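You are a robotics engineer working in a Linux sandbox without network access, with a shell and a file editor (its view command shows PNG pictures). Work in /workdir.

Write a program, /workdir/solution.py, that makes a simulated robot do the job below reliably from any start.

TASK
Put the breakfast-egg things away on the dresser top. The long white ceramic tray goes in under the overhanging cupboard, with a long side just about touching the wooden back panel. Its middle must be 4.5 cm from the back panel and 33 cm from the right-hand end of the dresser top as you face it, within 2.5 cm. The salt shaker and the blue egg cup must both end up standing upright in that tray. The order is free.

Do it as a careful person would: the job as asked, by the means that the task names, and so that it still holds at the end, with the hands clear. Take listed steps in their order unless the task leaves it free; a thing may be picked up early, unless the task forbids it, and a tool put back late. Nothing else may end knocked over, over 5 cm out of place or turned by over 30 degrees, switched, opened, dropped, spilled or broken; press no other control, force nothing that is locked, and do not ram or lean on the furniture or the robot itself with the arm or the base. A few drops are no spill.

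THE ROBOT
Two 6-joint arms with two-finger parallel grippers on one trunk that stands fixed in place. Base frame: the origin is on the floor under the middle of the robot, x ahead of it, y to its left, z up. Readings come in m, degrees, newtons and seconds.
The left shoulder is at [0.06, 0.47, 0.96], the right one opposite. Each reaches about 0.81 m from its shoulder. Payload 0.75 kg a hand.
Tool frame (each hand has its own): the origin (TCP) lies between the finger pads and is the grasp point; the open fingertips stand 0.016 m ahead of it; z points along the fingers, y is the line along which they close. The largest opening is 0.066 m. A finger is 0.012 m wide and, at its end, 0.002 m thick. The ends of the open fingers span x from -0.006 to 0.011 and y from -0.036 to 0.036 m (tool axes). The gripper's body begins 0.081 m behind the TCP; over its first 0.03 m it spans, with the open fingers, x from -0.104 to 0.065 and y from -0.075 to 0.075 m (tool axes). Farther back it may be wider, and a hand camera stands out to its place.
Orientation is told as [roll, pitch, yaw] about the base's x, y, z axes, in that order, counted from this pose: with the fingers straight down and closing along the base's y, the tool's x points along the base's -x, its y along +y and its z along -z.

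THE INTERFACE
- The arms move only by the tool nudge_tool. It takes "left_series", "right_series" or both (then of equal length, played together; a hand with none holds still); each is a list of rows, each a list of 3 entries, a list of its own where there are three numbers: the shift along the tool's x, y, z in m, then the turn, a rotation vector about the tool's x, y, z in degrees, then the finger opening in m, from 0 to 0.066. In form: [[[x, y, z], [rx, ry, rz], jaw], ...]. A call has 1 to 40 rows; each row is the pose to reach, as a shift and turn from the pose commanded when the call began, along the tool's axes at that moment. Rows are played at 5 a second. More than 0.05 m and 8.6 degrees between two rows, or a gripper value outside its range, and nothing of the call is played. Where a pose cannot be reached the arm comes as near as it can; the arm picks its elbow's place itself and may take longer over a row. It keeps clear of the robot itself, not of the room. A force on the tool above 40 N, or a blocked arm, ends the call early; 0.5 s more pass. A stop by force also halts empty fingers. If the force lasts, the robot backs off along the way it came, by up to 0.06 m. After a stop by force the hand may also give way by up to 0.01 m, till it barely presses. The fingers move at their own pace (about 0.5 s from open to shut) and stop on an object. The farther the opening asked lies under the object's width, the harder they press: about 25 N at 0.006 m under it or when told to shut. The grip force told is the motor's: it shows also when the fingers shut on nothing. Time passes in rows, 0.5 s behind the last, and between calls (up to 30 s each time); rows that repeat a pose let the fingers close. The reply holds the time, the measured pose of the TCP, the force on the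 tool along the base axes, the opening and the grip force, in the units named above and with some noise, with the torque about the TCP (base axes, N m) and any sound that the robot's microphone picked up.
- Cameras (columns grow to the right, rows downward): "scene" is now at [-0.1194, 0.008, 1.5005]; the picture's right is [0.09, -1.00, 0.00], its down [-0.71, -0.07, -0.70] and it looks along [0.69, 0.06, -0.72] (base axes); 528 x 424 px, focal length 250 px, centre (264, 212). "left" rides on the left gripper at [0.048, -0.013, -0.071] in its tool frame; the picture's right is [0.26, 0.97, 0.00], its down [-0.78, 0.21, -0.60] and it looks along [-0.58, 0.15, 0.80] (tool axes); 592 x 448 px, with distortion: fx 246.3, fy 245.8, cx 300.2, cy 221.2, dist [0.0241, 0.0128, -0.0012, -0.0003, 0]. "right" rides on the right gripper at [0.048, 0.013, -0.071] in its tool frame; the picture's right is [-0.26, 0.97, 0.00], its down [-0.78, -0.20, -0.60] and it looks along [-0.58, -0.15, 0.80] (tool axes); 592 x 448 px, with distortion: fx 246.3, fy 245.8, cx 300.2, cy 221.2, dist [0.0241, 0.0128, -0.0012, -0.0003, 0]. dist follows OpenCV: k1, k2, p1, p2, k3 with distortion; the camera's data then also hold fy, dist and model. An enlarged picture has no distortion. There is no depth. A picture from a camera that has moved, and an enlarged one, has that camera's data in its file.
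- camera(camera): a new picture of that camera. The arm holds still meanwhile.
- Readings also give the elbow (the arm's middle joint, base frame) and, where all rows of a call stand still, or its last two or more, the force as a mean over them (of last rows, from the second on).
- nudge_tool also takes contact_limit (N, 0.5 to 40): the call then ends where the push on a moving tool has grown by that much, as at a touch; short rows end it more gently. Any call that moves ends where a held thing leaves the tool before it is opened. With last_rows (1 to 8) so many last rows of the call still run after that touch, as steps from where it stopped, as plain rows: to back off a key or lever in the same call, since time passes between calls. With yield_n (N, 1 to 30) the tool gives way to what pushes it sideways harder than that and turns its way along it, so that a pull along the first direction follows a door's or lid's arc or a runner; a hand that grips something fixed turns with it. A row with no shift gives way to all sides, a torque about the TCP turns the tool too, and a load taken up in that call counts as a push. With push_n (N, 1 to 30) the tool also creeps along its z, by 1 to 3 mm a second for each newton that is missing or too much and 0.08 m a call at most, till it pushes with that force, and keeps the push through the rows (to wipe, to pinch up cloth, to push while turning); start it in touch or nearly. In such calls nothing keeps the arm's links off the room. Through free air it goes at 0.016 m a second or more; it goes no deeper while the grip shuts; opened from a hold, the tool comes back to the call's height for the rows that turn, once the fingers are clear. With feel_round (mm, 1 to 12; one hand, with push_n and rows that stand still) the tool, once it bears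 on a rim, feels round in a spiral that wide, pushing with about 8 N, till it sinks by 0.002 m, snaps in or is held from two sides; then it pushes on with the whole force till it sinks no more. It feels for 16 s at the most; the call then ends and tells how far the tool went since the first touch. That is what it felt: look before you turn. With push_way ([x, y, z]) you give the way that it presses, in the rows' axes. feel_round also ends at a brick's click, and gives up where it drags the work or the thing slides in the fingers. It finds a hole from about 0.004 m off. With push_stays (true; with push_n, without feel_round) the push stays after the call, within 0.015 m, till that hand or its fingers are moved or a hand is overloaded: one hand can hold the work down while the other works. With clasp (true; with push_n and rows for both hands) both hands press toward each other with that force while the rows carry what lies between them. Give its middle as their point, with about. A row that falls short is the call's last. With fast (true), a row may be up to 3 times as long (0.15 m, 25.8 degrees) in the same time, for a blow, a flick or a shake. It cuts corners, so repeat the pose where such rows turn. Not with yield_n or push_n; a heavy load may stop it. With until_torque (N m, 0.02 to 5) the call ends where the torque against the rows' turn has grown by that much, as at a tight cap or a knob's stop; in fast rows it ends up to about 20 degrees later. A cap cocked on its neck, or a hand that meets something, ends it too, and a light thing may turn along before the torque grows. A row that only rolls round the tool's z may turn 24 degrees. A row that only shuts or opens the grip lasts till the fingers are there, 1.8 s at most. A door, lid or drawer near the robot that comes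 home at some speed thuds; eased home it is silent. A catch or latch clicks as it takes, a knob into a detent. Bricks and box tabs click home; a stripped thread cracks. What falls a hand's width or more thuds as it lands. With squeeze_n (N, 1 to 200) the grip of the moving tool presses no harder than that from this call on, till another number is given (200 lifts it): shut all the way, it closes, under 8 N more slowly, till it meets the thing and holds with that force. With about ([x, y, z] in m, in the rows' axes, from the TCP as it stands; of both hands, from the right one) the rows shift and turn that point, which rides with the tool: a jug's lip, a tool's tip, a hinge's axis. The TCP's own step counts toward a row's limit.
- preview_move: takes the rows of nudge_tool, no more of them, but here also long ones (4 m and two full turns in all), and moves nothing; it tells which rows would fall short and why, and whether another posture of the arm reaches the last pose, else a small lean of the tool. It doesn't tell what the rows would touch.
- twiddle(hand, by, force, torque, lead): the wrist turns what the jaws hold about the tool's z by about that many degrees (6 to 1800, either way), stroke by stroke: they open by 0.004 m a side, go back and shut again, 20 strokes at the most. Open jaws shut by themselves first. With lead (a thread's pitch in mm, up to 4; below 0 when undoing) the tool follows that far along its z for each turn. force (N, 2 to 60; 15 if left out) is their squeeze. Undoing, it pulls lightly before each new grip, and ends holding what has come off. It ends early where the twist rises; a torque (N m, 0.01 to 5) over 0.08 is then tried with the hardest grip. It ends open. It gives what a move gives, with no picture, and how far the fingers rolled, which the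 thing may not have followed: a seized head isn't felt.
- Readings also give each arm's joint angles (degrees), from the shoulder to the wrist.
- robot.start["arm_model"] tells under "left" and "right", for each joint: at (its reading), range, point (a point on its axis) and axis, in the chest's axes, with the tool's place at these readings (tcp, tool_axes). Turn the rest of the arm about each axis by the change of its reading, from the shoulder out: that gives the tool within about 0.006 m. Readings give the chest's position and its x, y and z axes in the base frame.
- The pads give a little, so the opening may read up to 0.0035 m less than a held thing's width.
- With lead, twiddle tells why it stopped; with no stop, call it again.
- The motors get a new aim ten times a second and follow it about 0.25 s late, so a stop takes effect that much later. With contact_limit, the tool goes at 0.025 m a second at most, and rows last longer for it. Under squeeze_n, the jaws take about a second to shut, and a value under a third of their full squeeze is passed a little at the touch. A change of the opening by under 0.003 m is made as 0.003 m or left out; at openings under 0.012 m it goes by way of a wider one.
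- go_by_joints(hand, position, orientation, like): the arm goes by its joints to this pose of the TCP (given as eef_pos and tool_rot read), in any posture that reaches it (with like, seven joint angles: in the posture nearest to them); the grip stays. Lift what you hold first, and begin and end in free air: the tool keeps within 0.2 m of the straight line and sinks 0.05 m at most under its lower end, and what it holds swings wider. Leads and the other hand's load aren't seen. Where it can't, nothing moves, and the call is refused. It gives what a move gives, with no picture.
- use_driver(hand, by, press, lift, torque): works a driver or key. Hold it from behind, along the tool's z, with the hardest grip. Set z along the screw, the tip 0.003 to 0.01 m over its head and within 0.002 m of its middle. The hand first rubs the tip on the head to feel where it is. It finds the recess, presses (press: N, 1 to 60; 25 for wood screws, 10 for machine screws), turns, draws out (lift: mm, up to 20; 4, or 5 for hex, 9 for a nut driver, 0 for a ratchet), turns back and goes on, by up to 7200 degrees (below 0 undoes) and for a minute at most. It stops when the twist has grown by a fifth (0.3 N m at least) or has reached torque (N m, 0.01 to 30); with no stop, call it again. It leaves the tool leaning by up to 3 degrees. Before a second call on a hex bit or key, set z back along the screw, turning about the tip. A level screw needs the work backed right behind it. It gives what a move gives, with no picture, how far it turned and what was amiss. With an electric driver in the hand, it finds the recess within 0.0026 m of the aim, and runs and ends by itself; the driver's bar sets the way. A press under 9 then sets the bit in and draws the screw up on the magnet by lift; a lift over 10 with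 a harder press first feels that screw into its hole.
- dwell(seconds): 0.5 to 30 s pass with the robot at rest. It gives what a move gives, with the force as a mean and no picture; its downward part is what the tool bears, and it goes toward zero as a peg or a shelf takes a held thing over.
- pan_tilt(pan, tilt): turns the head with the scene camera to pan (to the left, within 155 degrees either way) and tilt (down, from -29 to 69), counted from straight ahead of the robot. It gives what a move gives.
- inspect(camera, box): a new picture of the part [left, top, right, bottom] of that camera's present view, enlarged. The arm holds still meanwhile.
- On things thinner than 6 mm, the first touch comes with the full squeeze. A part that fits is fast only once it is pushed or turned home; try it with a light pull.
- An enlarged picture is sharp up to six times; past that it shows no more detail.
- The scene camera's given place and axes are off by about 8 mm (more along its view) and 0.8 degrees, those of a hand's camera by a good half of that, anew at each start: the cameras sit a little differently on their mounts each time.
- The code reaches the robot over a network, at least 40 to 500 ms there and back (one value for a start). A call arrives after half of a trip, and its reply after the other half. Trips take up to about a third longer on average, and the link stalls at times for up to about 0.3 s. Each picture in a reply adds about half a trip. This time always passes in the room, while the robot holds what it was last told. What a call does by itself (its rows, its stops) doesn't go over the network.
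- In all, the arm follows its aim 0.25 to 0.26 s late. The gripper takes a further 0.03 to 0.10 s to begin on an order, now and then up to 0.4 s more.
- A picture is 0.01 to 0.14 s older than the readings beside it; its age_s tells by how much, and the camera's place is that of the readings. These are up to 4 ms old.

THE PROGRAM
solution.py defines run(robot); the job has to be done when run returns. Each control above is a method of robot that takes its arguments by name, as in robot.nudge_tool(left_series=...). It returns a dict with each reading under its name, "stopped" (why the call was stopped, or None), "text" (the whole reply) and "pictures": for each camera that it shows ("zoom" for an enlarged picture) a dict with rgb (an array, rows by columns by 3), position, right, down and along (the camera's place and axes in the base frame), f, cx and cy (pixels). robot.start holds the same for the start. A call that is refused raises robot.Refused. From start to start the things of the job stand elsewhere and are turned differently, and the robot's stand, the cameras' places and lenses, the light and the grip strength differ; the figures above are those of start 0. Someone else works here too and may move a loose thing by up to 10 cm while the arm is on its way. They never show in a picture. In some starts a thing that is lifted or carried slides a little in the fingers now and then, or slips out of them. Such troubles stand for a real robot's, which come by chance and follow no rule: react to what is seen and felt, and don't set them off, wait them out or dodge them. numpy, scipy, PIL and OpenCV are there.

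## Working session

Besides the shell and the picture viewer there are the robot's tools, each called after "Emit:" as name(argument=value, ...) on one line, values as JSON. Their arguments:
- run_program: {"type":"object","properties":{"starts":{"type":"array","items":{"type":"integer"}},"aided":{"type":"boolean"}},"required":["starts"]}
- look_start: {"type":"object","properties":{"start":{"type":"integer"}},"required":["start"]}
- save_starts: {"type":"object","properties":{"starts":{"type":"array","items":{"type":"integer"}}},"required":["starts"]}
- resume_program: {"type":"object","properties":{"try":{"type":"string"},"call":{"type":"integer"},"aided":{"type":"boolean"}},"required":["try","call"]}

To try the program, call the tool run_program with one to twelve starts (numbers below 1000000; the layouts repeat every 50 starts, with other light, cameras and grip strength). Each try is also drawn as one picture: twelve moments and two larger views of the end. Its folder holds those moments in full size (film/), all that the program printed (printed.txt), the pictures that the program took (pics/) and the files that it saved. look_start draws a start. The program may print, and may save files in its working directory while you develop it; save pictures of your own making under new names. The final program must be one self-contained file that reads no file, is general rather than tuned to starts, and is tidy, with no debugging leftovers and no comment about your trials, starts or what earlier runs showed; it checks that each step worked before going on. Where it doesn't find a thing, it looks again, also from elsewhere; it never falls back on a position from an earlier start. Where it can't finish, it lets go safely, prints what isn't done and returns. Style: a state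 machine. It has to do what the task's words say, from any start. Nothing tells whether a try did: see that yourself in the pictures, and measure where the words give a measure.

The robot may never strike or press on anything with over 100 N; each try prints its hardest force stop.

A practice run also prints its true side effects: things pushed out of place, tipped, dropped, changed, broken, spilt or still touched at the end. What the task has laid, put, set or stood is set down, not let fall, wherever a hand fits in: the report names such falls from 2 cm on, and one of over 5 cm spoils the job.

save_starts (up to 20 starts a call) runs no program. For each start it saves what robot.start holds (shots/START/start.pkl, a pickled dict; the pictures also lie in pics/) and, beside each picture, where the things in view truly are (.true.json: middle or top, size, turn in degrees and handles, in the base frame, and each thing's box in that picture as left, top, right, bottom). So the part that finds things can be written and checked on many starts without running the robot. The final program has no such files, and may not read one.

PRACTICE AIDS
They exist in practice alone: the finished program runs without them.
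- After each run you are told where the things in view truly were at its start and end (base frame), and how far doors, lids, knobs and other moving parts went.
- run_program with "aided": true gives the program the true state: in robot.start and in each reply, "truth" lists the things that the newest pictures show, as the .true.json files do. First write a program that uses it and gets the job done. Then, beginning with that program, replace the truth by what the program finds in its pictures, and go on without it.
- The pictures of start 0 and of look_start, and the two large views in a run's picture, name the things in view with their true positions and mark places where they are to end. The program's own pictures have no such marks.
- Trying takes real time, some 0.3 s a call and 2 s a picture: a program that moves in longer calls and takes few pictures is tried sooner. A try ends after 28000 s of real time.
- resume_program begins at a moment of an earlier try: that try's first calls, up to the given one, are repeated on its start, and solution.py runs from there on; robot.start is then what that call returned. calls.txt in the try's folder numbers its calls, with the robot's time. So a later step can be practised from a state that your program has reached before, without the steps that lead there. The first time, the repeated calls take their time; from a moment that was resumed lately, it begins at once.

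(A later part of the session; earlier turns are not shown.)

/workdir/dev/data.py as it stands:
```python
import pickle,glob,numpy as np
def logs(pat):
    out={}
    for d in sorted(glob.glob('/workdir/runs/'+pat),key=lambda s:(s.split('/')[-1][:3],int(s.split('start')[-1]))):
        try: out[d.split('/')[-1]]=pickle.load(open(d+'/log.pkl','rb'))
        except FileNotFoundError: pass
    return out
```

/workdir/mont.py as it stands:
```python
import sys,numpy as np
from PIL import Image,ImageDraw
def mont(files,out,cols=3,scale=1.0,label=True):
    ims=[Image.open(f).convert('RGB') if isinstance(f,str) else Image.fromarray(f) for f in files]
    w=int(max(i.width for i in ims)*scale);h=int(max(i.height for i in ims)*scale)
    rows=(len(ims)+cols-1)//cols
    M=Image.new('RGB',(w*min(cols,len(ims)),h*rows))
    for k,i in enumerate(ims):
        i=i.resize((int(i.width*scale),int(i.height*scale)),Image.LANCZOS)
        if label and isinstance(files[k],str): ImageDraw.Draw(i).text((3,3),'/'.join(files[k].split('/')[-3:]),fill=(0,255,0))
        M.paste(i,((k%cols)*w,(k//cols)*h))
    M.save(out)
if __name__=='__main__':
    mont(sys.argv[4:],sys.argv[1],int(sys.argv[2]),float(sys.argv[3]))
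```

```bash
cd /workdir; cat dev/p0_head.py dev/p1_arm.py
```

```text
"""Stand the salt shaker and the egg cup in the tray and put the tray against the back panel.

Lengths are in metres and, unless a name says otherwise, in the robot's base frame.
"""
import itertools
from dataclasses import dataclass, replace
from enum import Enum, auto

import cv2
import numpy as np
from scipy import ndimage
from scipy.spatial.transform import Rotation

UP = np.array([0.0, 0.0, 1.0])


class Setback(Exception):
    """A step did not work out; the state machine recovers and looks at the scene again."""


def unit(vector):
    return vector / np.linalg.norm(vector, axis=-1, keepdims=True)


def rot_z(angle):
    c, s = np.cos(angle), np.sin(angle)
    o, i = np.zeros_like(c), np.ones_like(c)
    return np.stack([c, -s, o, s, c, o, o, o, i], -1).reshape(np.shape(c) + (3, 3))


def rot_y(angle):
    c, s = np.cos(angle), np.sin(angle)
    o, i = np.zeros_like(c), np.ones_like(c)
    return np.stack([c, o, s, o, i, o, -s, o, c], -1).reshape(np.shape(c) + (3, 3))


def rot_of(vector):
    return Rotation.from_rotvec(vector).as_matrix()


def vector_of(rotation):
    return Rotation.from_matrix(rotation).as_rotvec()


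def heading(azimuth):
    return np.array([np.cos(azimuth), np.sin(azimuth), 0.0])


# ---------------------------------------------------------------------------------------------
# Arms
# ---------------------------------------------------------------------------------------------

SHOULDER = {"left": np.array([0.06, 0.47, 0.96]), "right": np.array([0.06, -0.47, 0.96])}
UPPER_ARM, FOREARM, HAND_LENGTH = 0.3059, 0.3, 0.1997
FINGERS_DOWN = np.diag([-1.0, 1.0, -1.0])
OPEN = 0.066
ROW_TIME = 0.2


@dataclass
class Pose:
    """A place and its axes (the columns of rot)."""

    pos: np.ndarray
    rot: np.ndarray

    def apply(self, points):
        return points @ self.rot.T + self.pos

    def local(self, points):
        return (points - self.pos) @ self.rot

    def then(self, other):
        return Pose(self.apply(other.pos), self.rot @ other.rot)

    def inverse(self):
        return Pose(-self.rot.T @ self.pos, self.rot.T)

    def shifted(self, shift):
        return Pose(self.pos + shift, self.rot)

    def toward(self, other, share):
        """The pose that share of the way to another; for several shares, a stack of poses."""
        shift, turn = other.pos - self.pos, vector_of(self.rot.T @ other.rot)
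        return Pose(self.pos + np.multiply.outer(share, shift), self.rot @ rot_of(np.multiply.outer(share, turn)))

    def distance(self, other):
        """The length and the angle of the way to another pose."""
        return np.linalg.norm(other.pos - self.pos), np.linalg.norm(vector_of(self.rot.T @ other.rot))


def tool_axes(azimuth, pitch):
    """Fingers pointing along azimuth, pitch below the level, closing along a level line."""
    return rot_z(azimuth) @ rot_y(pitch + np.pi / 2)


def joints_of(side, pose):
    """Waist, upper arm's lean, elbow's bend, forearm roll, wrist pitch and wrist roll.

    The pose may hold a stack of places and axes.
    """
    x, y, z = (pose.pos - HAND_LENGTH * pose.rot[..., 2] - SHOULDER[side]).T
    cosine = (x**2 + y**2 + z**2 - UPPER_ARM**2 - FOREARM**2) / (2 * UPPER_ARM * FOREARM)
    waist, bend = np.arctan2(y, x), np.arccos(np.clip(cosine, -1, 1))
    lean = np.arctan2(np.hypot(x, y), z) - np.arctan2(FOREARM * np.sin(bend), UPPER_ARM + FOREARM * np.cos(bend))
    rest = (rot_y(-lean - bend) @ rot_z(-waist) @ pose.rot).T
    return np.array([waist, lean, bend, np.arctan2(rest[2, 1], rest[2, 0]),
                     np.arccos(np.clip(rest[2, 2], -1, 1)), np.arctan2(rest[1, 2], -rest[0, 2])])


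def chain_of(side, joints):
    """The elbow, the wrist and the tool's pose at these joint angles."""
    waist, lean, bend, roll, pitch, twist = joints
    upper, fore = rot_z(waist) @ rot_y(lean), rot_z(waist) @ rot_y(lean + bend)
    elbow = SHOULDER[side] + UPPER_ARM * upper[:, 2]
    wrist = elbow + FOREARM * fore[:, 2]
    rot = fore @ rot_z(roll) @ rot_y(pitch) @ rot_z(twist)
    return elbow, wrist, Pose(wrist + HAND_LENGTH * rot[:, 2], rot)


def friction_lag(joints):
    """Reading less command of each joint while it rises (first row) and falls (second row)."""
    shoulder = 1.7 + 1.6 * np.sin(joints[1])
    return np.radians([[-0.2, 0.05, -0.12, -0.28, -0.37, -0.28], [0.2, shoulder, 1.2, 0.28, 0.45, 0.28]])


class Link:
    """Calls the robot and keeps its newest readings."""

    def __init__(self, robot):
        self.robot = robot
        self.readings = dict(robot.start)

    def call(self, control, **arguments):
        try:
            reply = getattr(self.robot, control)(**arguments)
        except self.robot.Refused as refusal:
            raise Setback(f"{control} was refused: {refusal}") from refusal
        self.readings.update(reply)
        return reply


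class Arm:
    """One arm. Its commands lead each joint by its friction lag, so the tool keeps to the path.

    Poses are given as the head camera sees the scene; the arm's own readings differ by offset.
    """

    def __init__(self, link, side):
        self.link, self.side = link, side
        self.rest = Pose(np.array([0.26, SHOULDER[side][1] + 0.05, 1.08]), tool_axes(0.0, np.radians(80)))
        self.offset = np.zeros(3)
        self.jaw = OPEN
        self.aim = self.pose()
        self.lag_bias = np.zeros((2, 6))

    def reading(self, name):
        return self.link.readings[f"{self.side}_{name}"]

    def pose(self):
        return self._measured().shifted(-self.offset)

    def gap(self):
        return self.reading("finger_gap")

    def take_over(self):
        """Command the present pose, so that the commanded pose is known from here on."""
        self.aim = self._measured()
        self.link.call("go_by_joints", hand=self.side, position=list(self.reading("eef_pos")),
                       orientation=list(self.reading("tool_rot")), like=list(self.reading("joint angles")))

    def grip(self, jaw):
        self.jaw = jaw
        self._play([self.aim] * 3)

    def move(self, *waypoints, speed, within=None, touching=False):
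        """Go through the poses in straight lines and, if asked, trim the last one to a distance."""
        goals = [pose.shifted(self.offset) for pose in waypoints]
        self._follow(goals, speed, touching)
        for _ in range(2 if within else 0):
            if self._measured().distance(goals[-1])[0] > within:
                self._follow(goals[-1:], 0.03, touching)

    def _measured(self):
        turn = Rotation.from_euler("xyz", self.reading("tool_rot"), degrees=True).as_matrix()
        return Pose(np.array(self.reading("eef_pos"), float), turn @ FINGERS_DOWN)

    def _follow(self, waypoints, speed, touching):
        path = [self._measured()]
        for goal in waypoints:
            begin = path[-1]
            length, angle = begin.distance(goal)
            seconds = 1.4 * max(length / speed, angle / (4.0 * speed))
            count = int(np.ceil(seconds / ROW_TIME)) + 1
            shares = (1 - np.cos(np.pi * np.arange(1, count + 1) / count)) / 2
            path += [begin.toward(goal, share) for share in shares]
        wanted = np.unwrap([joints_of(self.side, pose) for pose in path], axis=0)
        reached, command = wanted[0].copy(), joints_of(self.side, self.aim)
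        way, run, aims = np.zeros(6, int), np.zeros(6), []
        for joints in wanted[1:]:
            step = joints - reached
            moves = np.abs(step) > np.radians(0.04)
            new_way = np.where(moves, step < 0, way).astype(int)
            run = np.where(new_way == way, run, 0) + np.abs(step) * moves
            way = new_way
            lag = (friction_lag(joints) + self.lag_bias)[way, np.arange(6)]
            command = np.where(moves, joints - lag, command)
            reached = np.where(moves, joints, reached)
            aims.append(chain_of(self.side, command)[2])
        self._play(aims + aims[-1:])
        miss = (joints_of(self.side, self._measured()) - wanted[-1] + np.pi) % (2 * np.pi) - np.pi
        if not touching and np.abs(miss).max() < np.radians(1.5):
            learnt = self.lag_bias[way, np.arange(6)] + 0.6 * miss * (run > 0)
            self.lag_bias[way, np.arange(6)] = np.clip(learnt, -np.radians(0.7), np.radians(0.7))

    def _play(self, aims):
        steps, last = [], self.aim
        for aim in aims:
            length, angle = last.distance(aim)
            parts = int(max(length / 0.045, angle / np.radians(8))) + 1
            steps += [last.toward(aim, (k + 1) / parts) for k in range(parts)]
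            last = aim
        for first in range(0, len(steps), 40):
            batch = steps[first:first + 40]
            rows = [[self.aim.local(aim.pos).tolist(),
                     np.degrees(vector_of(self.aim.rot.T @ aim.rot)).tolist(), self.jaw] for aim in batch]
            reply = self.link.call("nudge_tool", **{f"{self.side}_series": rows})
            if reply["stopped"]:
                self.aim = self._measured()
                raise Setback(f"the {self.side} arm was {reply['stopped']}")
            self.aim = batch[-1]
```

```bash
cd /workdir; cat dev/p2_vision.py dev/p3_shapes.py
```

```text
# ---------------------------------------------------------------------------------------------
# Pictures: a thing is found by laying the edges of its shape over the edges in a picture
# ---------------------------------------------------------------------------------------------

@dataclass
class Edge:
    """A line on a thing. Seen along it, the layer is higher on the left, or just differs."""

    line: np.ndarray
    layer: str = "pale"
    either_way: bool = False


def resampled(line, step):
    """Evenly spaced points of a line, and its direction at each."""
    run = np.r_[0, np.cumsum(np.linalg.norm(np.diff(line, axis=0), axis=1))]
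    marks = np.linspace(0, run[-1], max(2, int(run[-1] / step) + 1))
    points = np.column_stack([np.interp(marks, run, values) for values in line.T])
    return (points[1:] + points[:-1]) / 2, np.diff(points, axis=0)


class View:
    """A picture with its camera. Hidden pixels count neither for nor against a thing."""

    def __init__(self, picture):
        self.pose = Pose(np.array(picture["position"], float),
                         np.column_stack([picture[axis] for axis in ("right", "down", "along")]))
        self.focal = np.array([picture["f"], picture.get("fy", picture["f"])])
        self.centre = np.array([picture["cx"], picture["cy"]]) - 0.5
        rgb = picture["rgb"].astype(np.float32)
        if picture.get("dist") is not None:
            matrix = np.vstack([np.column_stack([np.diag(self.focal), self.centre]), UP])
            maps = cv2.initUndistortRectifyMap(matrix, np.array(picture["dist"], float), None, matrix,
                                               rgb.shape[1::-1], cv2.CV_32FC1)
            rgb = cv2.remap(rgb, *maps, cv2.INTER_LINEAR, borderValue=(np.nan,) * 3)
        red, green, blue = np.log(rgb + 15).transpose(2, 0, 1)
        self.layers = {"pale": green, "blue": np.maximum(blue - red, -0.25), "dark": -red, "red": red - green}
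        self.hidden = np.isnan(red).astype(np.uint8)
        self.blurred = {}

    def pixels(self, points):
        return self._through_lens(self.pose.local(points))

    def _through_lens(self, points):
        return points[..., :2] / np.maximum(points[..., 2:], 1e-3) * self.focal + self.centre

    def hide(self, points, margin=0):
        """Hide the convex body with these corners, and a margin of pixels round it."""
        hull = cv2.convexHull(np.clip(self.pixels(points), -2e4, 2e4).astype(np.int32))
        cv2.fillConvexPoly(self.hidden, hull, 1)
        cv2.polylines(self.hidden, [hull], True, 1, 2 * margin + 1)
        self.blurred.clear()

    def values(self, layer, blur, pixels):
        if (layer, blur) not in self.blurred:
            total = cv2.GaussianBlur(np.where(self.hidden, 0, self.layers[layer]), (0, 0), blur)
            weight = cv2.GaussianBlur(1 - self.hidden.astype(np.float32), (0, 0), blur)
            self.blurred[layer, blur] = total / np.where(self.hidden, np.nan, weight)
        return cv2.remap(self.blurred[layer, blur], pixels.astype(np.float32), None, cv2.INTER_LINEAR,
                         borderValue=np.nan)

    def scorer(self, shape, pose, reach, count=120):
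        """A function that tells, for a stack of poses near this one, how well each bit of edge shows.

        The picture is compared reach pixels to either side of the edge.
        """
        eye = pose.local(self.pose.pos)
        edges = shape(eye)
        step = sum(np.linalg.norm(np.diff(edge.line, axis=0), axis=1).sum() for edge in edges) / count
        sides = []
        for edge in edges:
            points, along = resampled(edge.line, step)
            rays = points - eye
            left = unit(np.cross(along, rays)) * np.linalg.norm(rays, axis=1)[:, None] * reach / self.focal[0]
            sides.append(np.vstack([points + left, points - left]))

        def score(poses):
            turns = (self.pose.rot.T @ poses.rot).transpose(0, 2, 1)
            contrasts = []
            for edge, points in zip(edges, sides):
                pixels = self._through_lens(points @ turns + self.pose.local(poses.pos)[:, None])
                contrast = np.subtract(*np.split(self.values(edge.layer, 0.5 * reach, pixels), 2, axis=1))
                contrasts.append(np.abs(contrast) - 0.1 if edge.either_way else contrast)
            contrast = np.hstack(contrasts)
            return contrast / (np.abs(contrast) + 0.3)

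        return score

    def pixel_size(self, place):
        return np.linalg.norm(place - self.pose.pos) / self.focal[0]


@dataclass
class Sighting:
    pose: Pose
    quality: float  # how well the visible edges match, up to 1
    shown: float  # the share of the edges that is in view
    merit: float  # both in one figure, to rank sightings by


def mean_score(scores):
    return np.where(np.isnan(scores), 0.15, scores).mean(axis=1)


def fit(view, shape, guess, shift, turn, pivot=np.zeros(3), axes=np.eye(3)):
    """The best pose near a guess, given how far it may shift and turn (degrees) along the axes.

    A cloud of trial poses is drawn together round its best members, on ever sharper pictures.
    """
    random = np.random.default_rng(0)
    shifts, turns = axes * shift, axes * np.radians(turn)

    def poses_of(trials):
        rots = rot_of(trials[..., 3:] @ turns.T) @ guess.rot
        return Pose(guess.apply(pivot) + trials[..., :3] @ shifts.T - rots @ pivot, rots)

    first_reach = np.clip(0.4 * np.max(shift) / view.pixel_size(guess.pos), 2, 8)
    mean, covariance, count = np.zeros(6), np.eye(6), 1500
    for reach in np.geomspace(first_reach, 1.5, 4).round(1):
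        score = view.scorer(shape, poses_of(mean), reach)
        for _ in range(4):
            trials = mean + random.standard_normal((count, 6)) @ np.linalg.cholesky(covariance).T
            merit = mean_score(score(poses_of(trials))) - 0.004 * (trials**2).sum(axis=1)
            elite = trials[np.argsort(-merit)[:25]]
            mean, count = elite.mean(axis=0), 250
            covariance = 1.2 * np.cov(elite.T) + 0.1 * covariance + 1e-6 * np.eye(6)
    return judge(view, shape, poses_of(mean))


def judge(view, shape, pose):
    scores = view.scorer(shape, pose, 2.0)(Pose(pose.pos[None], pose.rot[None]))
    seen = scores[~np.isnan(scores)]
    return Sighting(pose, seen.mean() if len(seen) else 0.0, len(seen) / scores.size, mean_score(scores)[0])


def scan(view, shape, places, rots, step):
    """The best few of these places and turns for a shape, well apart from each other."""
    tiles = np.unique(np.floor((places - places.min(axis=0)) / (25 * step)), axis=0, return_inverse=True)[1].ravel()
    merits = np.empty((len(places), len(rots)))
    for tile, (index, rot) in itertools.product(range(tiles.max() + 1), enumerate(rots)):
        here = places[tiles == tile]
        reach = max(2, round(0.6 * step / view.pixel_size(here.mean(axis=0))))
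        score = view.scorer(shape, Pose(here.mean(axis=0), rot), reach, 60)
        merits[tiles == tile, index] = mean_score(score(Pose(here, rot[None])))
    merit, poses = merits.max(axis=1), []
    while len(poses) < 3 and merit.max() > 0:
        best = merit.argmax()
        poses.append(Pose(places[best], rots[merits[best].argmax()]))
        merit[np.linalg.norm(places - places[best], axis=1) < 0.025] = 0
    return poses


# ---------------------------------------------------------------------------------------------
# Shapes: each gives the edges that show from an eye, in the thing's own frame
# ---------------------------------------------------------------------------------------------

TOP = 0.89
TRAY_HALF = np.array([0.0425, 0.1])
TRAY_HEIGHT, TRAY_FLOOR, TRAY_WALL = 0.025, 0.005, 0.0045
SALT_PROFILE = np.array([[0.018, 0.005], [0.0168, 0.054]])
SALT_LINE = 0.0342
CAP_PROFILE = np.array([[0.0164, 0.069], [0.0164, 0.08], [0.0116, 0.084], [0.004, 0.0875]])
CUP_PROFILE = np.array([[0.0203, 0.0], [0.0084, 0.0122], [0.0205, 0.034], [0.0232, 0.052]])
FINGER_EDGE = np.array([[0.0134, 0.0157, -0.013], [0.0082, 0.0004, 0.016], [-0.0017, 0.0, 0.016],
                        [-0.0185, 0.0047, -0.03]])
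FINGER_CORNERS = np.array([*FINGER_EDGE, [0.026, 0.028, -0.036], [0.03, 0.0, -0.05], [-0.03, 0.006, -0.06],
                           [0.03, 0.04, -0.06]])


def lathe_outline(profile, eye):
    """The outline of a round body whose profile lists radius and height."""
    radius, height = profile.T
    away = np.hypot(eye[0], eye[1])
    corners = np.arctan2(np.r_[height, height] - eye[2], away + np.r_[radius, -radius])
    angle = corners.min() + np.ptp(corners) * (1 - np.cos(np.linspace(0, np.pi, 50))) / 2
    length = np.hypot(away, eye[2] - height.mean()) + np.linspace(-0.045, 0.045, 400)
    x, z = away - np.outer(np.cos(angle), length), eye[2] + np.outer(np.sin(angle), length)
    square = np.interp(z, height, radius, 0, 0) ** 2 - x**2
    widest = np.arange(len(angle)), np.argmax(square / length**2, axis=1)
    half = np.column_stack([x[widest], np.sqrt(np.abs(square[widest])), z[widest]])[square[widest] > 0]
    return np.vstack([half[::-1] * [1, -1, 1], half]) @ rot_z(np.arctan2(eye[1], eye[0])).T


def cup_shape(eye):
    return [Edge(lathe_outline(CUP_PROFILE, eye), "blue")]


def shaker_shape(eye):
    """The salt's outline, its top, the thin dark line round it, and the cap's outline."""
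    salt, top = lathe_outline(SALT_PROFILE, eye), SALT_PROFILE[-1, 1]
    angle = np.arctan2(eye[1], eye[0]) + np.linspace(-1, 1, 9)
    arc = np.column_stack([0.0172 * np.cos(angle), 0.0172 * np.sin(angle), 0 * angle])
    return [Edge(salt[salt[:, 2] < top - 0.001]), Edge(arc + top * UP, either_way=True),
            Edge(arc + (SALT_LINE + 0.0006) * UP), Edge(arc[::-1] + (SALT_LINE - 0.0006) * UP),
            Edge(lathe_outline(CAP_PROFILE, eye), either_way=True)]


def tray_ring(inset, height, corner=0.008):
    angle = np.concatenate([np.linspace(0, np.pi / 2, 5) + quarter * np.pi / 2 for quarter in range(4)])
    outward = np.column_stack([np.cos(angle), np.sin(angle)])
    signs = np.repeat([[1, 1], [-1, 1], [-1, -1], [1, -1]], 5, axis=0)
    ring = signs * (TRAY_HALF - corner) + outward * (corner - inset)
    return np.column_stack([ring, np.full(len(ring), height)]), outward


def tray_shape(eye):
    rim, outward = tray_ring(0.0, TRAY_HEIGHT - 0.0015)
    foot = tray_ring(0.0005, 0.0025)[0]
    facing = ((eye - rim)[:, :2] * outward).sum(axis=1) > 0
    outline = np.where(facing[:, None], foot, rim)
    return [Edge(np.vstack([outline, outline[:1]]))]


def both_fingers(points, gap):
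    left = points + [0, gap / 2, 0]
    return left, left * [1, -1, 1]


def fingers_shape(gap):
    left, right = both_fingers(FINGER_EDGE, gap)
    return lambda eye: [Edge(left, "dark"), Edge(right[::-1], "dark")]


def dresser_shape(eye):
    """The origin is the back right corner of the top; x points into the back panel."""
    lines = [[[-0.16, 0.005, 0], [-0.38, 0.005, 0]],  # the right-hand end of the top
             [[-0.178, 0.0245, 0.3], [-0.178, 0.0245, 0.03]],  # both front edges of the side panel
             [[-0.178, 0.0415, 0.3], [-0.178, 0.0415, 0.03]],
             [[0, 0.45, 0], [0, 0.05, 0]],  # the foot of the back panel
             [[-0.4355, 0.02, 0], [-0.4355, 0.45, 0]],  # both sides of the gleam on the front edge
             [[-0.4415, 0.45, 0], [-0.4415, 0.02, 0]]]
    return [Edge(np.array(line)) for line in lines]
```

```bash
cd /workdir; cat dev/p4_plan.py; cat dev/simplan.py
```

```text
# ---------------------------------------------------------------------------------------------
# The scene, and the planning of moves in it
# ---------------------------------------------------------------------------------------------

GOAL = np.array([-0.045, 0.33, 0.0])  # the tray's middle in the dresser's frame
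SLOTS = (0.04, -0.048)  # where along the tray an item is stood
TOP_DEPTH = 0.435
CARRY_HEIGHT = TRAY_HEIGHT + 0.011
SAFE_HEIGHT = TOP + 0.125  # fingers up here pass over everything that is to be put away
FAR = 2.0
FURNITURE = {"back panel": ([0, 0, 0], [FAR, FAR, FAR]),
             "side panel": ([-0.178, 0.024, 0], [0, 0.042, FAR]),
             "cupboard": ([-0.24, 0.015, 0.35], [0, FAR, FAR])}


@dataclass(frozen=True, eq=False)
class Thing:
    """Its frame has the origin under its middle and z up when it stands."""

    name: str
    shape: object
    radius: float
    height: float
    grip_height: float
    gaps: tuple  # the least and the most that the fingers read when they hold it
    take_opening: float
    leave_opening: float

    @property
    def grip_point(self):
        return self.grip_height * UP


TRAY = Thing("tray", tray_shape, 0.109, TRAY_HEIGHT, 0.03, (0.002, 0.012), 0.028, 0.024)
SHAKER = Thing("salt shaker", shaker_shape, 0.021, 0.088, 0.05, (0.029, 0.044), OPEN, 0.06)
CUP = Thing("egg cup", cup_shape, 0.023, 0.052, 0.039, (0.032, 0.048), OPEN, 0.06)
ITEMS = (SHAKER, CUP)


def tilt_of(pose):
    return np.arccos(np.clip(pose.rot[2, 2], -1, 1))


def yaw_of(pose):
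    return np.arctan2(pose.rot[1, 0], pose.rot[0, 0])


def outside(excess):
    """The distance from a body, given by how much a point exceeds it in each direction."""
    return np.linalg.norm(np.maximum(excess, 0), axis=-1) + np.minimum(excess.max(axis=-1), 0)


def distance_from(thing, points):
    """Of points in the thing's frame; of the tray only the walls count."""
    if thing is TRAY:
        sideways = np.abs(outside(np.abs(points[..., :2]) - TRAY_HALF + TRAY_WALL / 2)) - TRAY_WALL / 2
    else:
        sideways = np.linalg.norm(points[..., :2], axis=-1) - thing.radius
    return outside(np.stack([sideways, np.abs(points[..., 2] - thing.height / 2) - thing.height / 2], -1))


def spheres_of(thing):
    """Centres and radii of spheres that fill out a thing."""
    if thing is TRAY:
        ring = tray_ring(0.004, TRAY_HEIGHT / 2)[0]
        centres = resampled(np.vstack([ring, ring[:1]]), 0.015)[0]
        return centres, np.full(len(centres), 0.004)
    heights = np.linspace(thing.radius - 0.005, thing.height - thing.radius + 0.005, 4)
    return np.outer(heights, UP), np.full(4, thing.radius)


def hand_spheres(gap):
    """Centres (tool frame) and radii of spheres that cover the gripper."""
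    finger = np.array([[0.003 + across * (0.003 + 0.36 * back), 0.002 + outer * min(0.5 * back, 0.026), 0.014 - back]
                       for back in np.linspace(0, 0.07, 8) for across in (-1, 0, 1) for outer in (0, 1)])
    rail = [[x, y, -0.089, 0.015] for x in (-0.007, 0.018) for y in np.linspace(-0.062, 0.062, 6)]
    rest = [[0.051, -0.013, -0.081, 0.016], [0.051, 0.013, -0.081, 0.016], [-0.015, 0, -0.118, 0.03],
            [-0.06, 0, -0.12, 0.028], [-0.092, 0, -0.12, 0.03], [0, 0, -0.16, 0.038], [0, 0, -0.2, 0.038]]
    fingers, body = np.vstack(both_fingers(finger, gap)), np.array(rail + rest)
    return np.vstack([fingers, body[:, :3]]), np.r_[np.full(len(fingers), 0.002), body[:, 3]]


def arm_spheres(arm, tools, gap):
    """The spheres of the hand and the forearm for a stack of tool poses, and the joint angles."""
    joints = joints_of(arm.side, tools.shifted(arm.offset))
    centres, radii = hand_spheres(gap)
    forearm = (rot_z(joints[0]) @ rot_y(joints[1] + joints[2]))[:, None, :, 2]
    wrist = (tools.pos - HAND_LENGTH * tools.rot[..., 2])[:, None]
    centres = [centres @ tools.rot.transpose(0, 2, 1) + tools.pos[:, None],
               wrist - forearm * np.linspace(0.03, FOREARM, 8)[:, None]]
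    return np.hstack(centres), np.r_[radii, np.full(8, 0.036)], joints


def crowding(clearance, least, weight):
    """The cost of passing something so closely."""
    return np.inf if clearance < least else weight * max(0.0, 1 - clearance / 0.025) ** 2


@dataclass
class Scene:
    dresser: Pose
    caddies: np.ndarray  # the front right corner of their row, in the dresser's frame
    poses: dict

    def goal(self):
        return Pose(self.dresser.apply(GOAL), self.dresser.rot)

    def tray_error(self):
        """The tray's shift from its goal toward the back and to the left, and its turn."""
        error = self.goal().inverse().then(self.poses[TRAY])
        return error.pos[0], error.pos[1], yaw_of(error)

    def over_tray(self, places):
        return (np.abs(self.poses[TRAY].local(places)[..., :2]) < TRAY_HALF - 0.012).all(axis=-1)

    def contents(self):
        return [item for item in ITEMS if item in self.poses and self.poses[item].pos[2] < TOP + TRAY_HEIGHT + 0.005
                and self.over_tray(self.poses[item].apply(item.grip_point))]

    def stands(self, item):
        return tilt_of(self.poses[item]) < np.radians(12)

    def waiting(self):
        return [item for item in ITEMS if not (self.stands(item) and item in self.contents())]

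    def with_moved(self, thing, pose):
        """The scene after a move; the tray takes along what is in it."""
        poses = {**self.poses, thing: pose}
        for item in self.contents() if thing is TRAY and TRAY in self.poses else []:
            poses[item] = pose.then(self.poses[TRAY].inverse()).then(self.poses[item])
        return replace(self, poses=poses)

    def on_top(self, places, margin):
        x, y, _ = self.dresser.local(places).T
        return (x > margin - TOP_DEPTH) & (x < -0.02) & (y > margin)

    def crowding(self, centres, radii, ignored):
        cost = 0.0
        boxes = {**FURNITURE, "caddies": ([*self.caddies, 0], [0, FAR, 0.16])}
        local = self.dresser.local(centres)
        for name, (low, high) in boxes.items():
            if name not in ignored:
                cost += crowding((outside(np.maximum(low - local, local - high)) - radii).min(), 0.003, 2)
        for thing, pose in self.poses.items():
            if thing not in ignored:
                clearance = (distance_from(thing, pose.local(centres)) - radii).min()
                cost += crowding(clearance, 0.0, 0.7) if thing is TRAY else crowding(clearance, 0.004, 3)
        return cost


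def sampled(waypoints):
    """A stack of poses along the straight lines between the waypoints."""
    legs = []
    for begin, end in zip(waypoints, waypoints[1:]):
        length, angle = begin.distance(end)
        legs.append(begin.toward(end, np.linspace(0, 1, 2 + int(max(min(length / 0.015, 14), angle / 0.15)))))
    return Pose(np.vstack([leg.pos for leg in legs]), np.vstack([leg.rot for leg in legs]))


def posture_cost(joints):
    """Near full stretch the joints' friction reads as a force; a straight wrist swings round."""
    _, lean, bend, roll, pitch, twist = degrees = np.degrees(joints)
    if (bend.min() < 24 or bend.max() > 150 or lean.max() > 78 or not 8 < pitch.min() <= pitch.max() < 122
            or np.abs([roll, twist]).max() > 168 or np.abs(np.diff(degrees)).max() > 40):
        return np.inf
    return 2 * max(0.0, (48 - bend.min()) / 18) ** 2 + max(0.0, (24 - pitch.min()) / 12) ** 2


def way_cost(scene, arm, waypoints, gap, ignored):
    tools = sampled(waypoints)
    centres, radii, joints = arm_spheres(arm, tools, gap)
    cost = posture_cost(joints) + crowding((centres[..., 2] - radii).min() - TOP, 0.002, 0.3)
    return cost + scene.crowding(centres, radii, ignored) if np.isfinite(cost) else cost


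def way_in(tool):
    """From in front of the cupboard to a place over the things, then along the fingers."""
    over = tool.shifted(tool.rot[:, 2] * max(SAFE_HEIGHT - tool.pos[2], 0.0) / min(tool.rot[2, 2], -0.4))
    gate = Pose(np.array([min(over.pos[0], 0.42), over.pos[1], SAFE_HEIGHT + 0.025]), tool.rot)
    return [gate, over, tool]


def access_cost(scene, arm, thing, tool, opening):
    """The cost of coming to a thing with open fingers, or of leaving it."""
    if joints_of(arm.side, tool.shifted(arm.offset))[2] < np.radians(24):
        return np.inf
    return way_cost(scene, arm, [arm.rest, *way_in(tool)], opening, [] if thing is TRAY else [thing])


@dataclass
class Move:
    thing: Thing
    arm: Arm
    grip: Pose  # the tool in the thing's frame
    route: list  # the thing's poses, from where it is taken to where it is left
    cost: float = 0.0

    def tools(self):
        return [pose.then(self.grip) for pose in self.route]

    def route_cost(self, scene):
        tools = self.tools()
        ignored = [TRAY, *scene.contents(), "back panel"] if self.thing is TRAY else [self.thing]
        cost = way_cost(scene, self.arm, tools, self.thing.gaps[1], ignored)
        if not np.isfinite(cost):
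            return cost
        centres, radii = spheres_of(self.thing)
        stack = sampled(tools)
        load = self.grip.local(centres) @ stack.rot.transpose(0, 2, 1) + stack.pos[:, None]
        if self.thing is TRAY and not scene.on_top(load.mean(axis=1), 0.02).all():
            return np.inf
        lengths, angles = np.transpose([a.distance(b) for a, b in zip(tools, tools[1:])])
        return cost + scene.crowding(load, radii, ignored) + 2 * lengths.sum() + 0.2 * angles.sum()


def grips_for(scene, thing):
    """Tool poses in the thing's frame, each with a cost for a slant that is less handy."""
    if thing is TRAY:
        x, y = TRAY_HALF - TRAY_WALL / 2
        spots = [([0, side * y], 0.0) for side in (1, -1)]
        spots += [([side * x, along], np.pi / 2) for side in (1, -1) for along in (-0.06, 0, 0.06)]
        return [(Pose([*spot, thing.grip_height] - 0.008 * heading(wall + way), tool_axes(wall + way, np.radians(pitch))),
                 0.3 * ((pitch - 45) / 20) ** 2)
                for spot, wall in spots for way in (0, np.pi) for pitch in (40, 50, 65, 80)]
    if scene.stands(thing):
        return [(Pose(thing.grip_point, tool_axes(0.0, np.radians(pitch))), 0.3 * ((pitch - 52) / 20) ** 2)
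                for pitch in (34, 42, 50, 58, 70)]
    return [(Pose(thing.grip_point, tool_axes(0.0, np.radians(pitch)) @ rot_z(flip)), 0.1 * flip)
            for pitch in (20, 30, 40, 50) for flip in (0.0, np.pi)]


def stances(thing, arm, pose):
    """A standing item is round, so it can be faced from any side: its poses for this arm."""
    if thing is TRAY or tilt_of(pose) > np.radians(12):
        return [(pose, 0.0)]
    x, y, _ = pose.pos - SHOULDER[arm.side]
    return [(Pose(pose.pos, rot_z(np.arctan2(y, x) + turn)), 0.3 * turn**2) for turn in np.radians(range(-60, 61, 15))]


def routes(scene, thing, start, end):
    """The straight route and some detours."""
    if thing is TRAY:
        at_panel = scene.dresser.local(end.pos)[0] > GOAL[0] - 0.01
        head, tail = [start], [end.shifted(-0.03 * scene.dresser.rot[:, 0]), end] if at_panel else [end]
    else:
        tail = [Pose(np.r_[end.pos[:2], TOP + CARRY_HEIGHT], end.rot), end]
        if tilt_of(start) > np.radians(45):
            raised = start.shifted(UP * max(0.0, TOP + 0.065 - start.apply(thing.grip_point)[2]))
            head = [start, raised, Pose(np.r_[start.apply(thing.grip_point)[:2], TOP + CARRY_HEIGHT], end.rot)]
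        elif np.linalg.norm((end.pos - start.pos)[:2]) < 0.012:
            return [[start, Pose(np.r_[end.pos[:2], max(start.pos[2], end.pos[2] + 0.006)], end.rot), end]]
        else:
            head = [start, Pose(np.r_[start.pos[:2], TOP + CARRY_HEIGHT], rot_z(yaw_of(start)))]
    middle = head[-1].toward(tail[0], 0.5)
    half = middle.pos - head[-1].pos
    aside = np.cross(UP, half) / (np.linalg.norm(half) + 1e-6)
    detours = [half * [1, -1, 0], half * [-1, 1, 0], *np.outer([-0.04, 0.04, -0.08, 0.08, -0.13, 0.13], aside)]
    return [head + tail] + [head + [middle.shifted(detour)] + tail for detour in detours]


def cheapest(scene, thing, options):
    """Of (cost, arm, grip, start, end) options, the move that is cheapest with its route."""
    best = None
    for cost, arm, grip, start, end in sorted(options, key=lambda option: option[0])[:16]:
        if not np.isfinite(cost) or best and cost + 0.3 >= best.cost:
            break
        for route in routes(scene, thing, start, end):
            move = Move(thing, arm, grip, route)
            move.cost = cost + move.route_cost(scene)
            if move.cost < (best.cost if best else np.inf):
                best = move
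            if move.cost < cost + 1.2:
                break
    return best


def endings(scene, arm, thing, grip, places):
    """The poses in which a thing can be left at these places, each with its cost."""
    return [(cost + access_cost(scene.with_moved(thing, end), arm, thing, end.then(grip), thing.leave_opening), end)
            for place in places for end, cost in stances(thing, arm, place)]


def plan_move(scene, arms, thing, places):
    """The best way to take a thing to one of these places, or None."""
    options = []
    for arm, (grip, grip_cost) in itertools.product(arms, grips_for(scene, thing)):
        starts = [(cost + access_cost(scene, arm, thing, start.then(grip), thing.take_opening), start)
                  for start, cost in stances(thing, arm, scene.poses[thing])]
        starts = sorted((pair for pair in starts if np.isfinite(pair[0])), key=lambda pair: pair[0])[:2]
        ends = sorted(endings(scene, arm, thing, grip, places), key=lambda pair: pair[0])[:3] if starts else []
        options += [(grip_cost + first + last, arm, grip, start, end) for first, start in starts for last, end in ends]
    return cheapest(scene, thing, options)


def plan_rest_of_move(scene, move, places):
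    """The best way on to one of these places for a thing that is already held, or None."""
    start = move.arm.pose().then(move.grip.inverse())
    return cheapest(scene, move.thing, [(cost + 0.3 * start.distance(end)[1], move.arm, move.grip, start, end)
                                        for cost, end in endings(scene, move.arm, move.thing, move.grip, places)])


def free_slots(scene, item):
    tray = scene.poses[TRAY]
    slots = [Pose(tray.apply(np.array([0, along, TRAY_FLOOR])), tray.rot) for along in SLOTS]
    return [slot for slot in slots if all(other is item or np.linalg.norm(slot.pos - scene.poses[other].pos) > 0.06
                                          for other in scene.contents())]


def top_grid(scene, step):
    x, y = np.mgrid[0.01 - TOP_DEPTH:-0.015:step, 0.015:0.75:step].reshape(2, -1)
    return scene.dresser.apply(np.column_stack([x, y, 0 * x]))


def free_places(scene, item, near, count):
    """Bare places on the top, nearest first."""
    places = np.vstack([np.r_[near[:2], TOP], top_grid(scene, 0.03)])
    places = places[scene.on_top(places, 0.025) & ~scene.over_tray(places)]
    centres, radii = spheres_of(item)
    free = (place for place in places[np.argsort(np.linalg.norm(places - near, axis=1))]
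            if scene.crowding(centres + place, radii + 0.005, [item]) < 0.8)
    return [Pose(place, np.eye(3)) for place in itertools.islice(free, count)]


def plan_loading(scene, arms):
    """The next item's move into the tray, or None, and the cost of loading all that wait."""
    best, best_cost, unsolved = None, 20.0 * len(scene.waiting()), 8.0
    for item in scene.waiting():
        for slot in free_slots(scene, item):
            move = plan_move(scene, arms, item, [slot])
            if move and move.cost < best_cost:
                after = scene.with_moved(item, move.route[-1])
                cost = move.cost + min(plan_loading(after, arms)[1], unsolved)
                if cost < best_cost:
                    best, best_cost = move, cost
    return best, best_cost


def plan_staging(scene, arms, cost_to_beat):
    """A move of the tray to where it is easier to load, or None."""
    places = top_grid(scene, 0.035)
    places = places[scene.on_top(places, 0.06) & (scene.dresser.local(places)[:, 1] > 0.12)]
    effort = np.linalg.norm(places - scene.poses[TRAY].pos, axis=1)
    for item in scene.waiting():
        shoulder = min(SHOULDER.values(), key=lambda place: np.linalg.norm(place - scene.poses[item].pos))
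        effort += 5 * np.maximum(np.linalg.norm(places - shoulder, axis=1) - 0.62, 0)
    centres, radii = spheres_of(TRAY)
    poses = (Pose(place, scene.dresser.rot) for place in places[np.argsort(effort)])
    free = (pose for pose in poses if scene.crowding(pose.apply(centres), radii, [TRAY, *scene.contents()]) < 0.05
            and not any(scene.with_moved(TRAY, pose).over_tray(scene.poses[item].pos) for item in scene.waiting()))
    best = None
    for tried, pose in enumerate(itertools.islice(free, 14)):
        if best and tried >= 3:
            break
        move = plan_move(scene, arms, TRAY, [pose])
        cost = plan_loading(scene.with_moved(TRAY, pose), arms)[1] + 0.4 * move.cost + 0.5 if move else np.inf
        if cost < cost_to_beat:
            best, cost_to_beat = move, cost
    return best


def plan_next(scene, arms):
    """Load the tray where the arms reach well, then slide it to the back panel."""
    if not scene.waiting():
        return plan_move(scene, arms, TRAY, [scene.goal()])
    move, cost = plan_loading(scene, arms)
    if cost > 2.6 * len(scene.waiting()):
        move = plan_staging(scene, arms, cost) or move
    return move
exec(open('/workdir/dev/lib.py').read())
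import json,time,pickle
class FA:
    def __init__(s,side): s.side=side; s.offset=np.zeros(3); s.rest=Pose(np.array([0.26, SHOULDER[side][1] + 0.05, 1.08]), tool_axes(0.0, np.radians(80)))
arms=[FA('left'),FA('right')]
def layout(i):
    T={}
    for c in('scene','left','right'):
        d=json.load(open(f'/workdir/shots/{i}/pics/000_{c}.true.json')); d=d if isinstance(d,list) else d.get('things',d)
        for t in d: T[t['name']]=t
    for k,L in LG.items():
        if k.endswith('start%d'%i): T={**L[1]['truth'],**T}
    if any(n not in T for n in NAMES.values()): return None
    e={'truth':T}; o=np.array([0.765,T['dresser top']['top'][1]-0.6225,TOP]); cad=T.get('tea caddy',{'centre':[.6,o[1]+.62,0]})['centre']
    return Scene(Pose(o,np.eye(3)),np.array([cad[0]-.058,cad[1]-.045])-o[:2],{TRAY:true_pose(e,'tray'),SHAKER:true_pose(e,'salt'),CUP:true_pose(e,'cup')})
LG=logs('00[78]*')
def describe(m):
    t=m.tools(); z=t[0].rot[:,2]; z2=t[-1].rot[:,2]
    return '%s/%s p%.0f az%.0f>%.0f n%d to(%.2f,%.2f) b%.0f c%.1f'%(m.thing.name[:4],m.arm.side[0],np.degrees(np.arcsin(-z[2])),np.degrees(np.arctan2(z[1],z[0])),np.degrees(np.arctan2(z2[1],z2[0])),len(t),*m.route[-1].pos[:2],np.degrees(joints_of(m.arm.side,sampled(t))[2].min()),m.cost)
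def simulate(sc):
    out=[]; t0=time.time()
    for k in range(7):
        if not sc.waiting() and np.abs(sc.tray_error()).max()<0.01: return True,out,time.time()-t0
        m=plan_next(sc,arms)
        if m is None: break
        out.append(describe(m)); sc=sc.with_moved(m.thing,m.route[-1])
    return False,out,time.time()-t0
if __name__=='__main__':
    for i in range(20):
        sc=layout(i)
        if sc is None: print(i,'incomplete'); continue
        ok,out,t=simulate(sc); print(i,ok,'%.0fs'%t,' | '.join(out))
```

```bash
cd /workdir; cat dev/lib.py; ls dev; ls runs; ls start0/pics
```

```text
import os
for _f in ('p0_head','p1_arm','p2_vision','p3_shapes','p4_plan'):
    exec(compile(open('/workdir/dev/%s.py'%_f).read(),_f,'exec'))
import sys; sys.path[:0]=['/workdir/dev','/workdir']
from data import logs
from mont import mont
NAMES={'salt':'salt shaker','cup':'egg cup','tray':'boiled potato dish'}
def true_pose(e,n):
    t=e['truth'][NAMES[n]]; c=np.array(t['centre']); return Pose(c-UP*t['size'][2]/2, rot_z(np.radians(t['yaw'])) if n=='tray' else np.eye(3))
def tool_pose(e,side=None):
    side=side or e['cam']; r=e['r']
    return Pose(np.array(r[side+'_eef_pos'],float),Rotation.from_euler('xyz',r[side+'_tool_rot'],degrees=True).as_matrix()@FINGERS_DOWN)
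def undist(pic):
    rgb=np.ascontiguousarray(pic['rgb'])
    if pic.get('dist') is None: return rgb.copy()
    K=np.array([[pic['f'],0,pic['cx']-.5],[0,pic['fy'],pic['cy']-.5],[0,0,1]]); return cv2.undistort(rgb,K,np.array(pic['dist'],float))
def draw(im,view,shape,pose,col=(0,255,0),s=1):
    for ed in shape(pose.local(view.pose.pos)):
        p,_=resampled(ed.line,0.002); 
        for u,v in view.pixels(pose.apply(p)):
            if abs(u)<5000 and abs(v)<5000: cv2.circle(im,(int(round((u+.5)*s-.5)),int(round((v+.5)*s-.5))),0 if s==1 else 1,col,-1)
    return im
def crop(pic,view,shape,pose,half,size=300,mid=None):
    im=undist(pic); c=view.pixels(pose.apply(np.array(mid if mid is not None else [0,0,0.03])))
    w=half/view.pixel_size(pose.pos); s=size/2/w
    M=np.array([[s,0,size/2-s*c[0]],[0,s,size/2-s*c[1]]]); out=cv2.warpAffine(im,M,(size,size),flags=cv2.INTER_CUBIC)
    out=(255*(out/255.)**0.75).astype(np.uint8)
    for ed in shape(pose.local(view.pose.pos)):
        p,_=resampled(ed.line,half/18)
        for u,v in view.pixels(pose.apply(p))*s+M[:,2]:
            if abs(u)<5000 and abs(v)<5000: cv2.circle(out,(int(round(u)),int(round(v))),1,(0,255,0),-1)
    return out

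I3=Pose(np.zeros(3),np.eye(3))
def mounts(L):
    M={}
    for h in('left','right'):
        es=[e for e in L if e['tag']=='finger' and e['cam']==h]
        if not es: continue
        e=es[0]; v=View(e['pic']); v.pose=tool_pose(e).inverse().then(v.pose)
        s=fit(v,fingers_shape(e['r'][h+'_finger_gap']),I3,0.007,0.05); M[h]=s.pose.inverse().then(v.pose); M[h+'s']=s
    return M
def hand_view(e,M,margin=4):
    v=View(e['pic'])
    if e['cam']!='scene':
        T=tool_pose(e); v.pose=T.then(M[e['cam']])
        for f in both_fingers(FINGER_CORNERS,e['r'][e['cam']+'_finger_gap']): v.hide(T.apply(f),margin)
    return v

SHAPES={'salt':shaker_shape,'cup':cup_shape,'tray':tray_shape}
def true_camera(L):
    from scipy.optimize import least_squares
    obs=[]
    for t in SHAPES:
        e=[e for e in L if e['tag']=='z'+t][0]; v=View(e['pic']); p=true_pose(e,t)
        s=fit(v,SHAPES[t],p,[0.012,0.012,0.003 if t=='tray' else 0.0002],[0.3,0.3,1])
        for q in ([[a*.0425,b*.1,.012] for a in(-1,1) for b in(-1,1)] if t=='tray' else [[0,0,.026]]*2):
            obs.append((p.apply(np.array(q)),unit(v.pose.local(s.pose.apply(np.array(q))))))
    P,R=map(np.array,zip(*obs)); c0=v.pose
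    cam=lambda d:Pose(c0.pos+d[:3]*0.008,rot_of(d[3:]*0.012)@c0.rot)
    r=least_squares(lambda d:np.r_[((unit(cam(d).local(P))-R)/0.0007).ravel(),d],np.zeros(6))
    return cam(r.x),r

def grid(xs,ys,step,z):
    g=np.mgrid[xs[0]:xs[1]:step,ys[0]:ys[1]:step].reshape(2,-1).T; return np.column_stack([g,np.full(len(g),z)])
base0.py
calshape.py
cams.pkl
data.py
ex1.py
ex2.py
ex3.py
ex4.py
ex5.py
ex6.py
exlib.py
kin0.py
lib.py
p0_head.py
p1_arm.py
p2_vision.py
p3_shapes.py
p4_plan.py
simplan.py
002_start0
003_start6
004_start0
004_start3
005_start1
005_start12
005_start2
005_start7
006_start17
007_start17
007_start3
008_start0
008_start1
008_start10
008_start11
008_start12
008_start2
008_start4
008_start5
008_start6
008_start7
008_start8
008_start9
000_left.json
000_left.png
000_right.json
000_right.png
000_scene.json
000_scene.png
```

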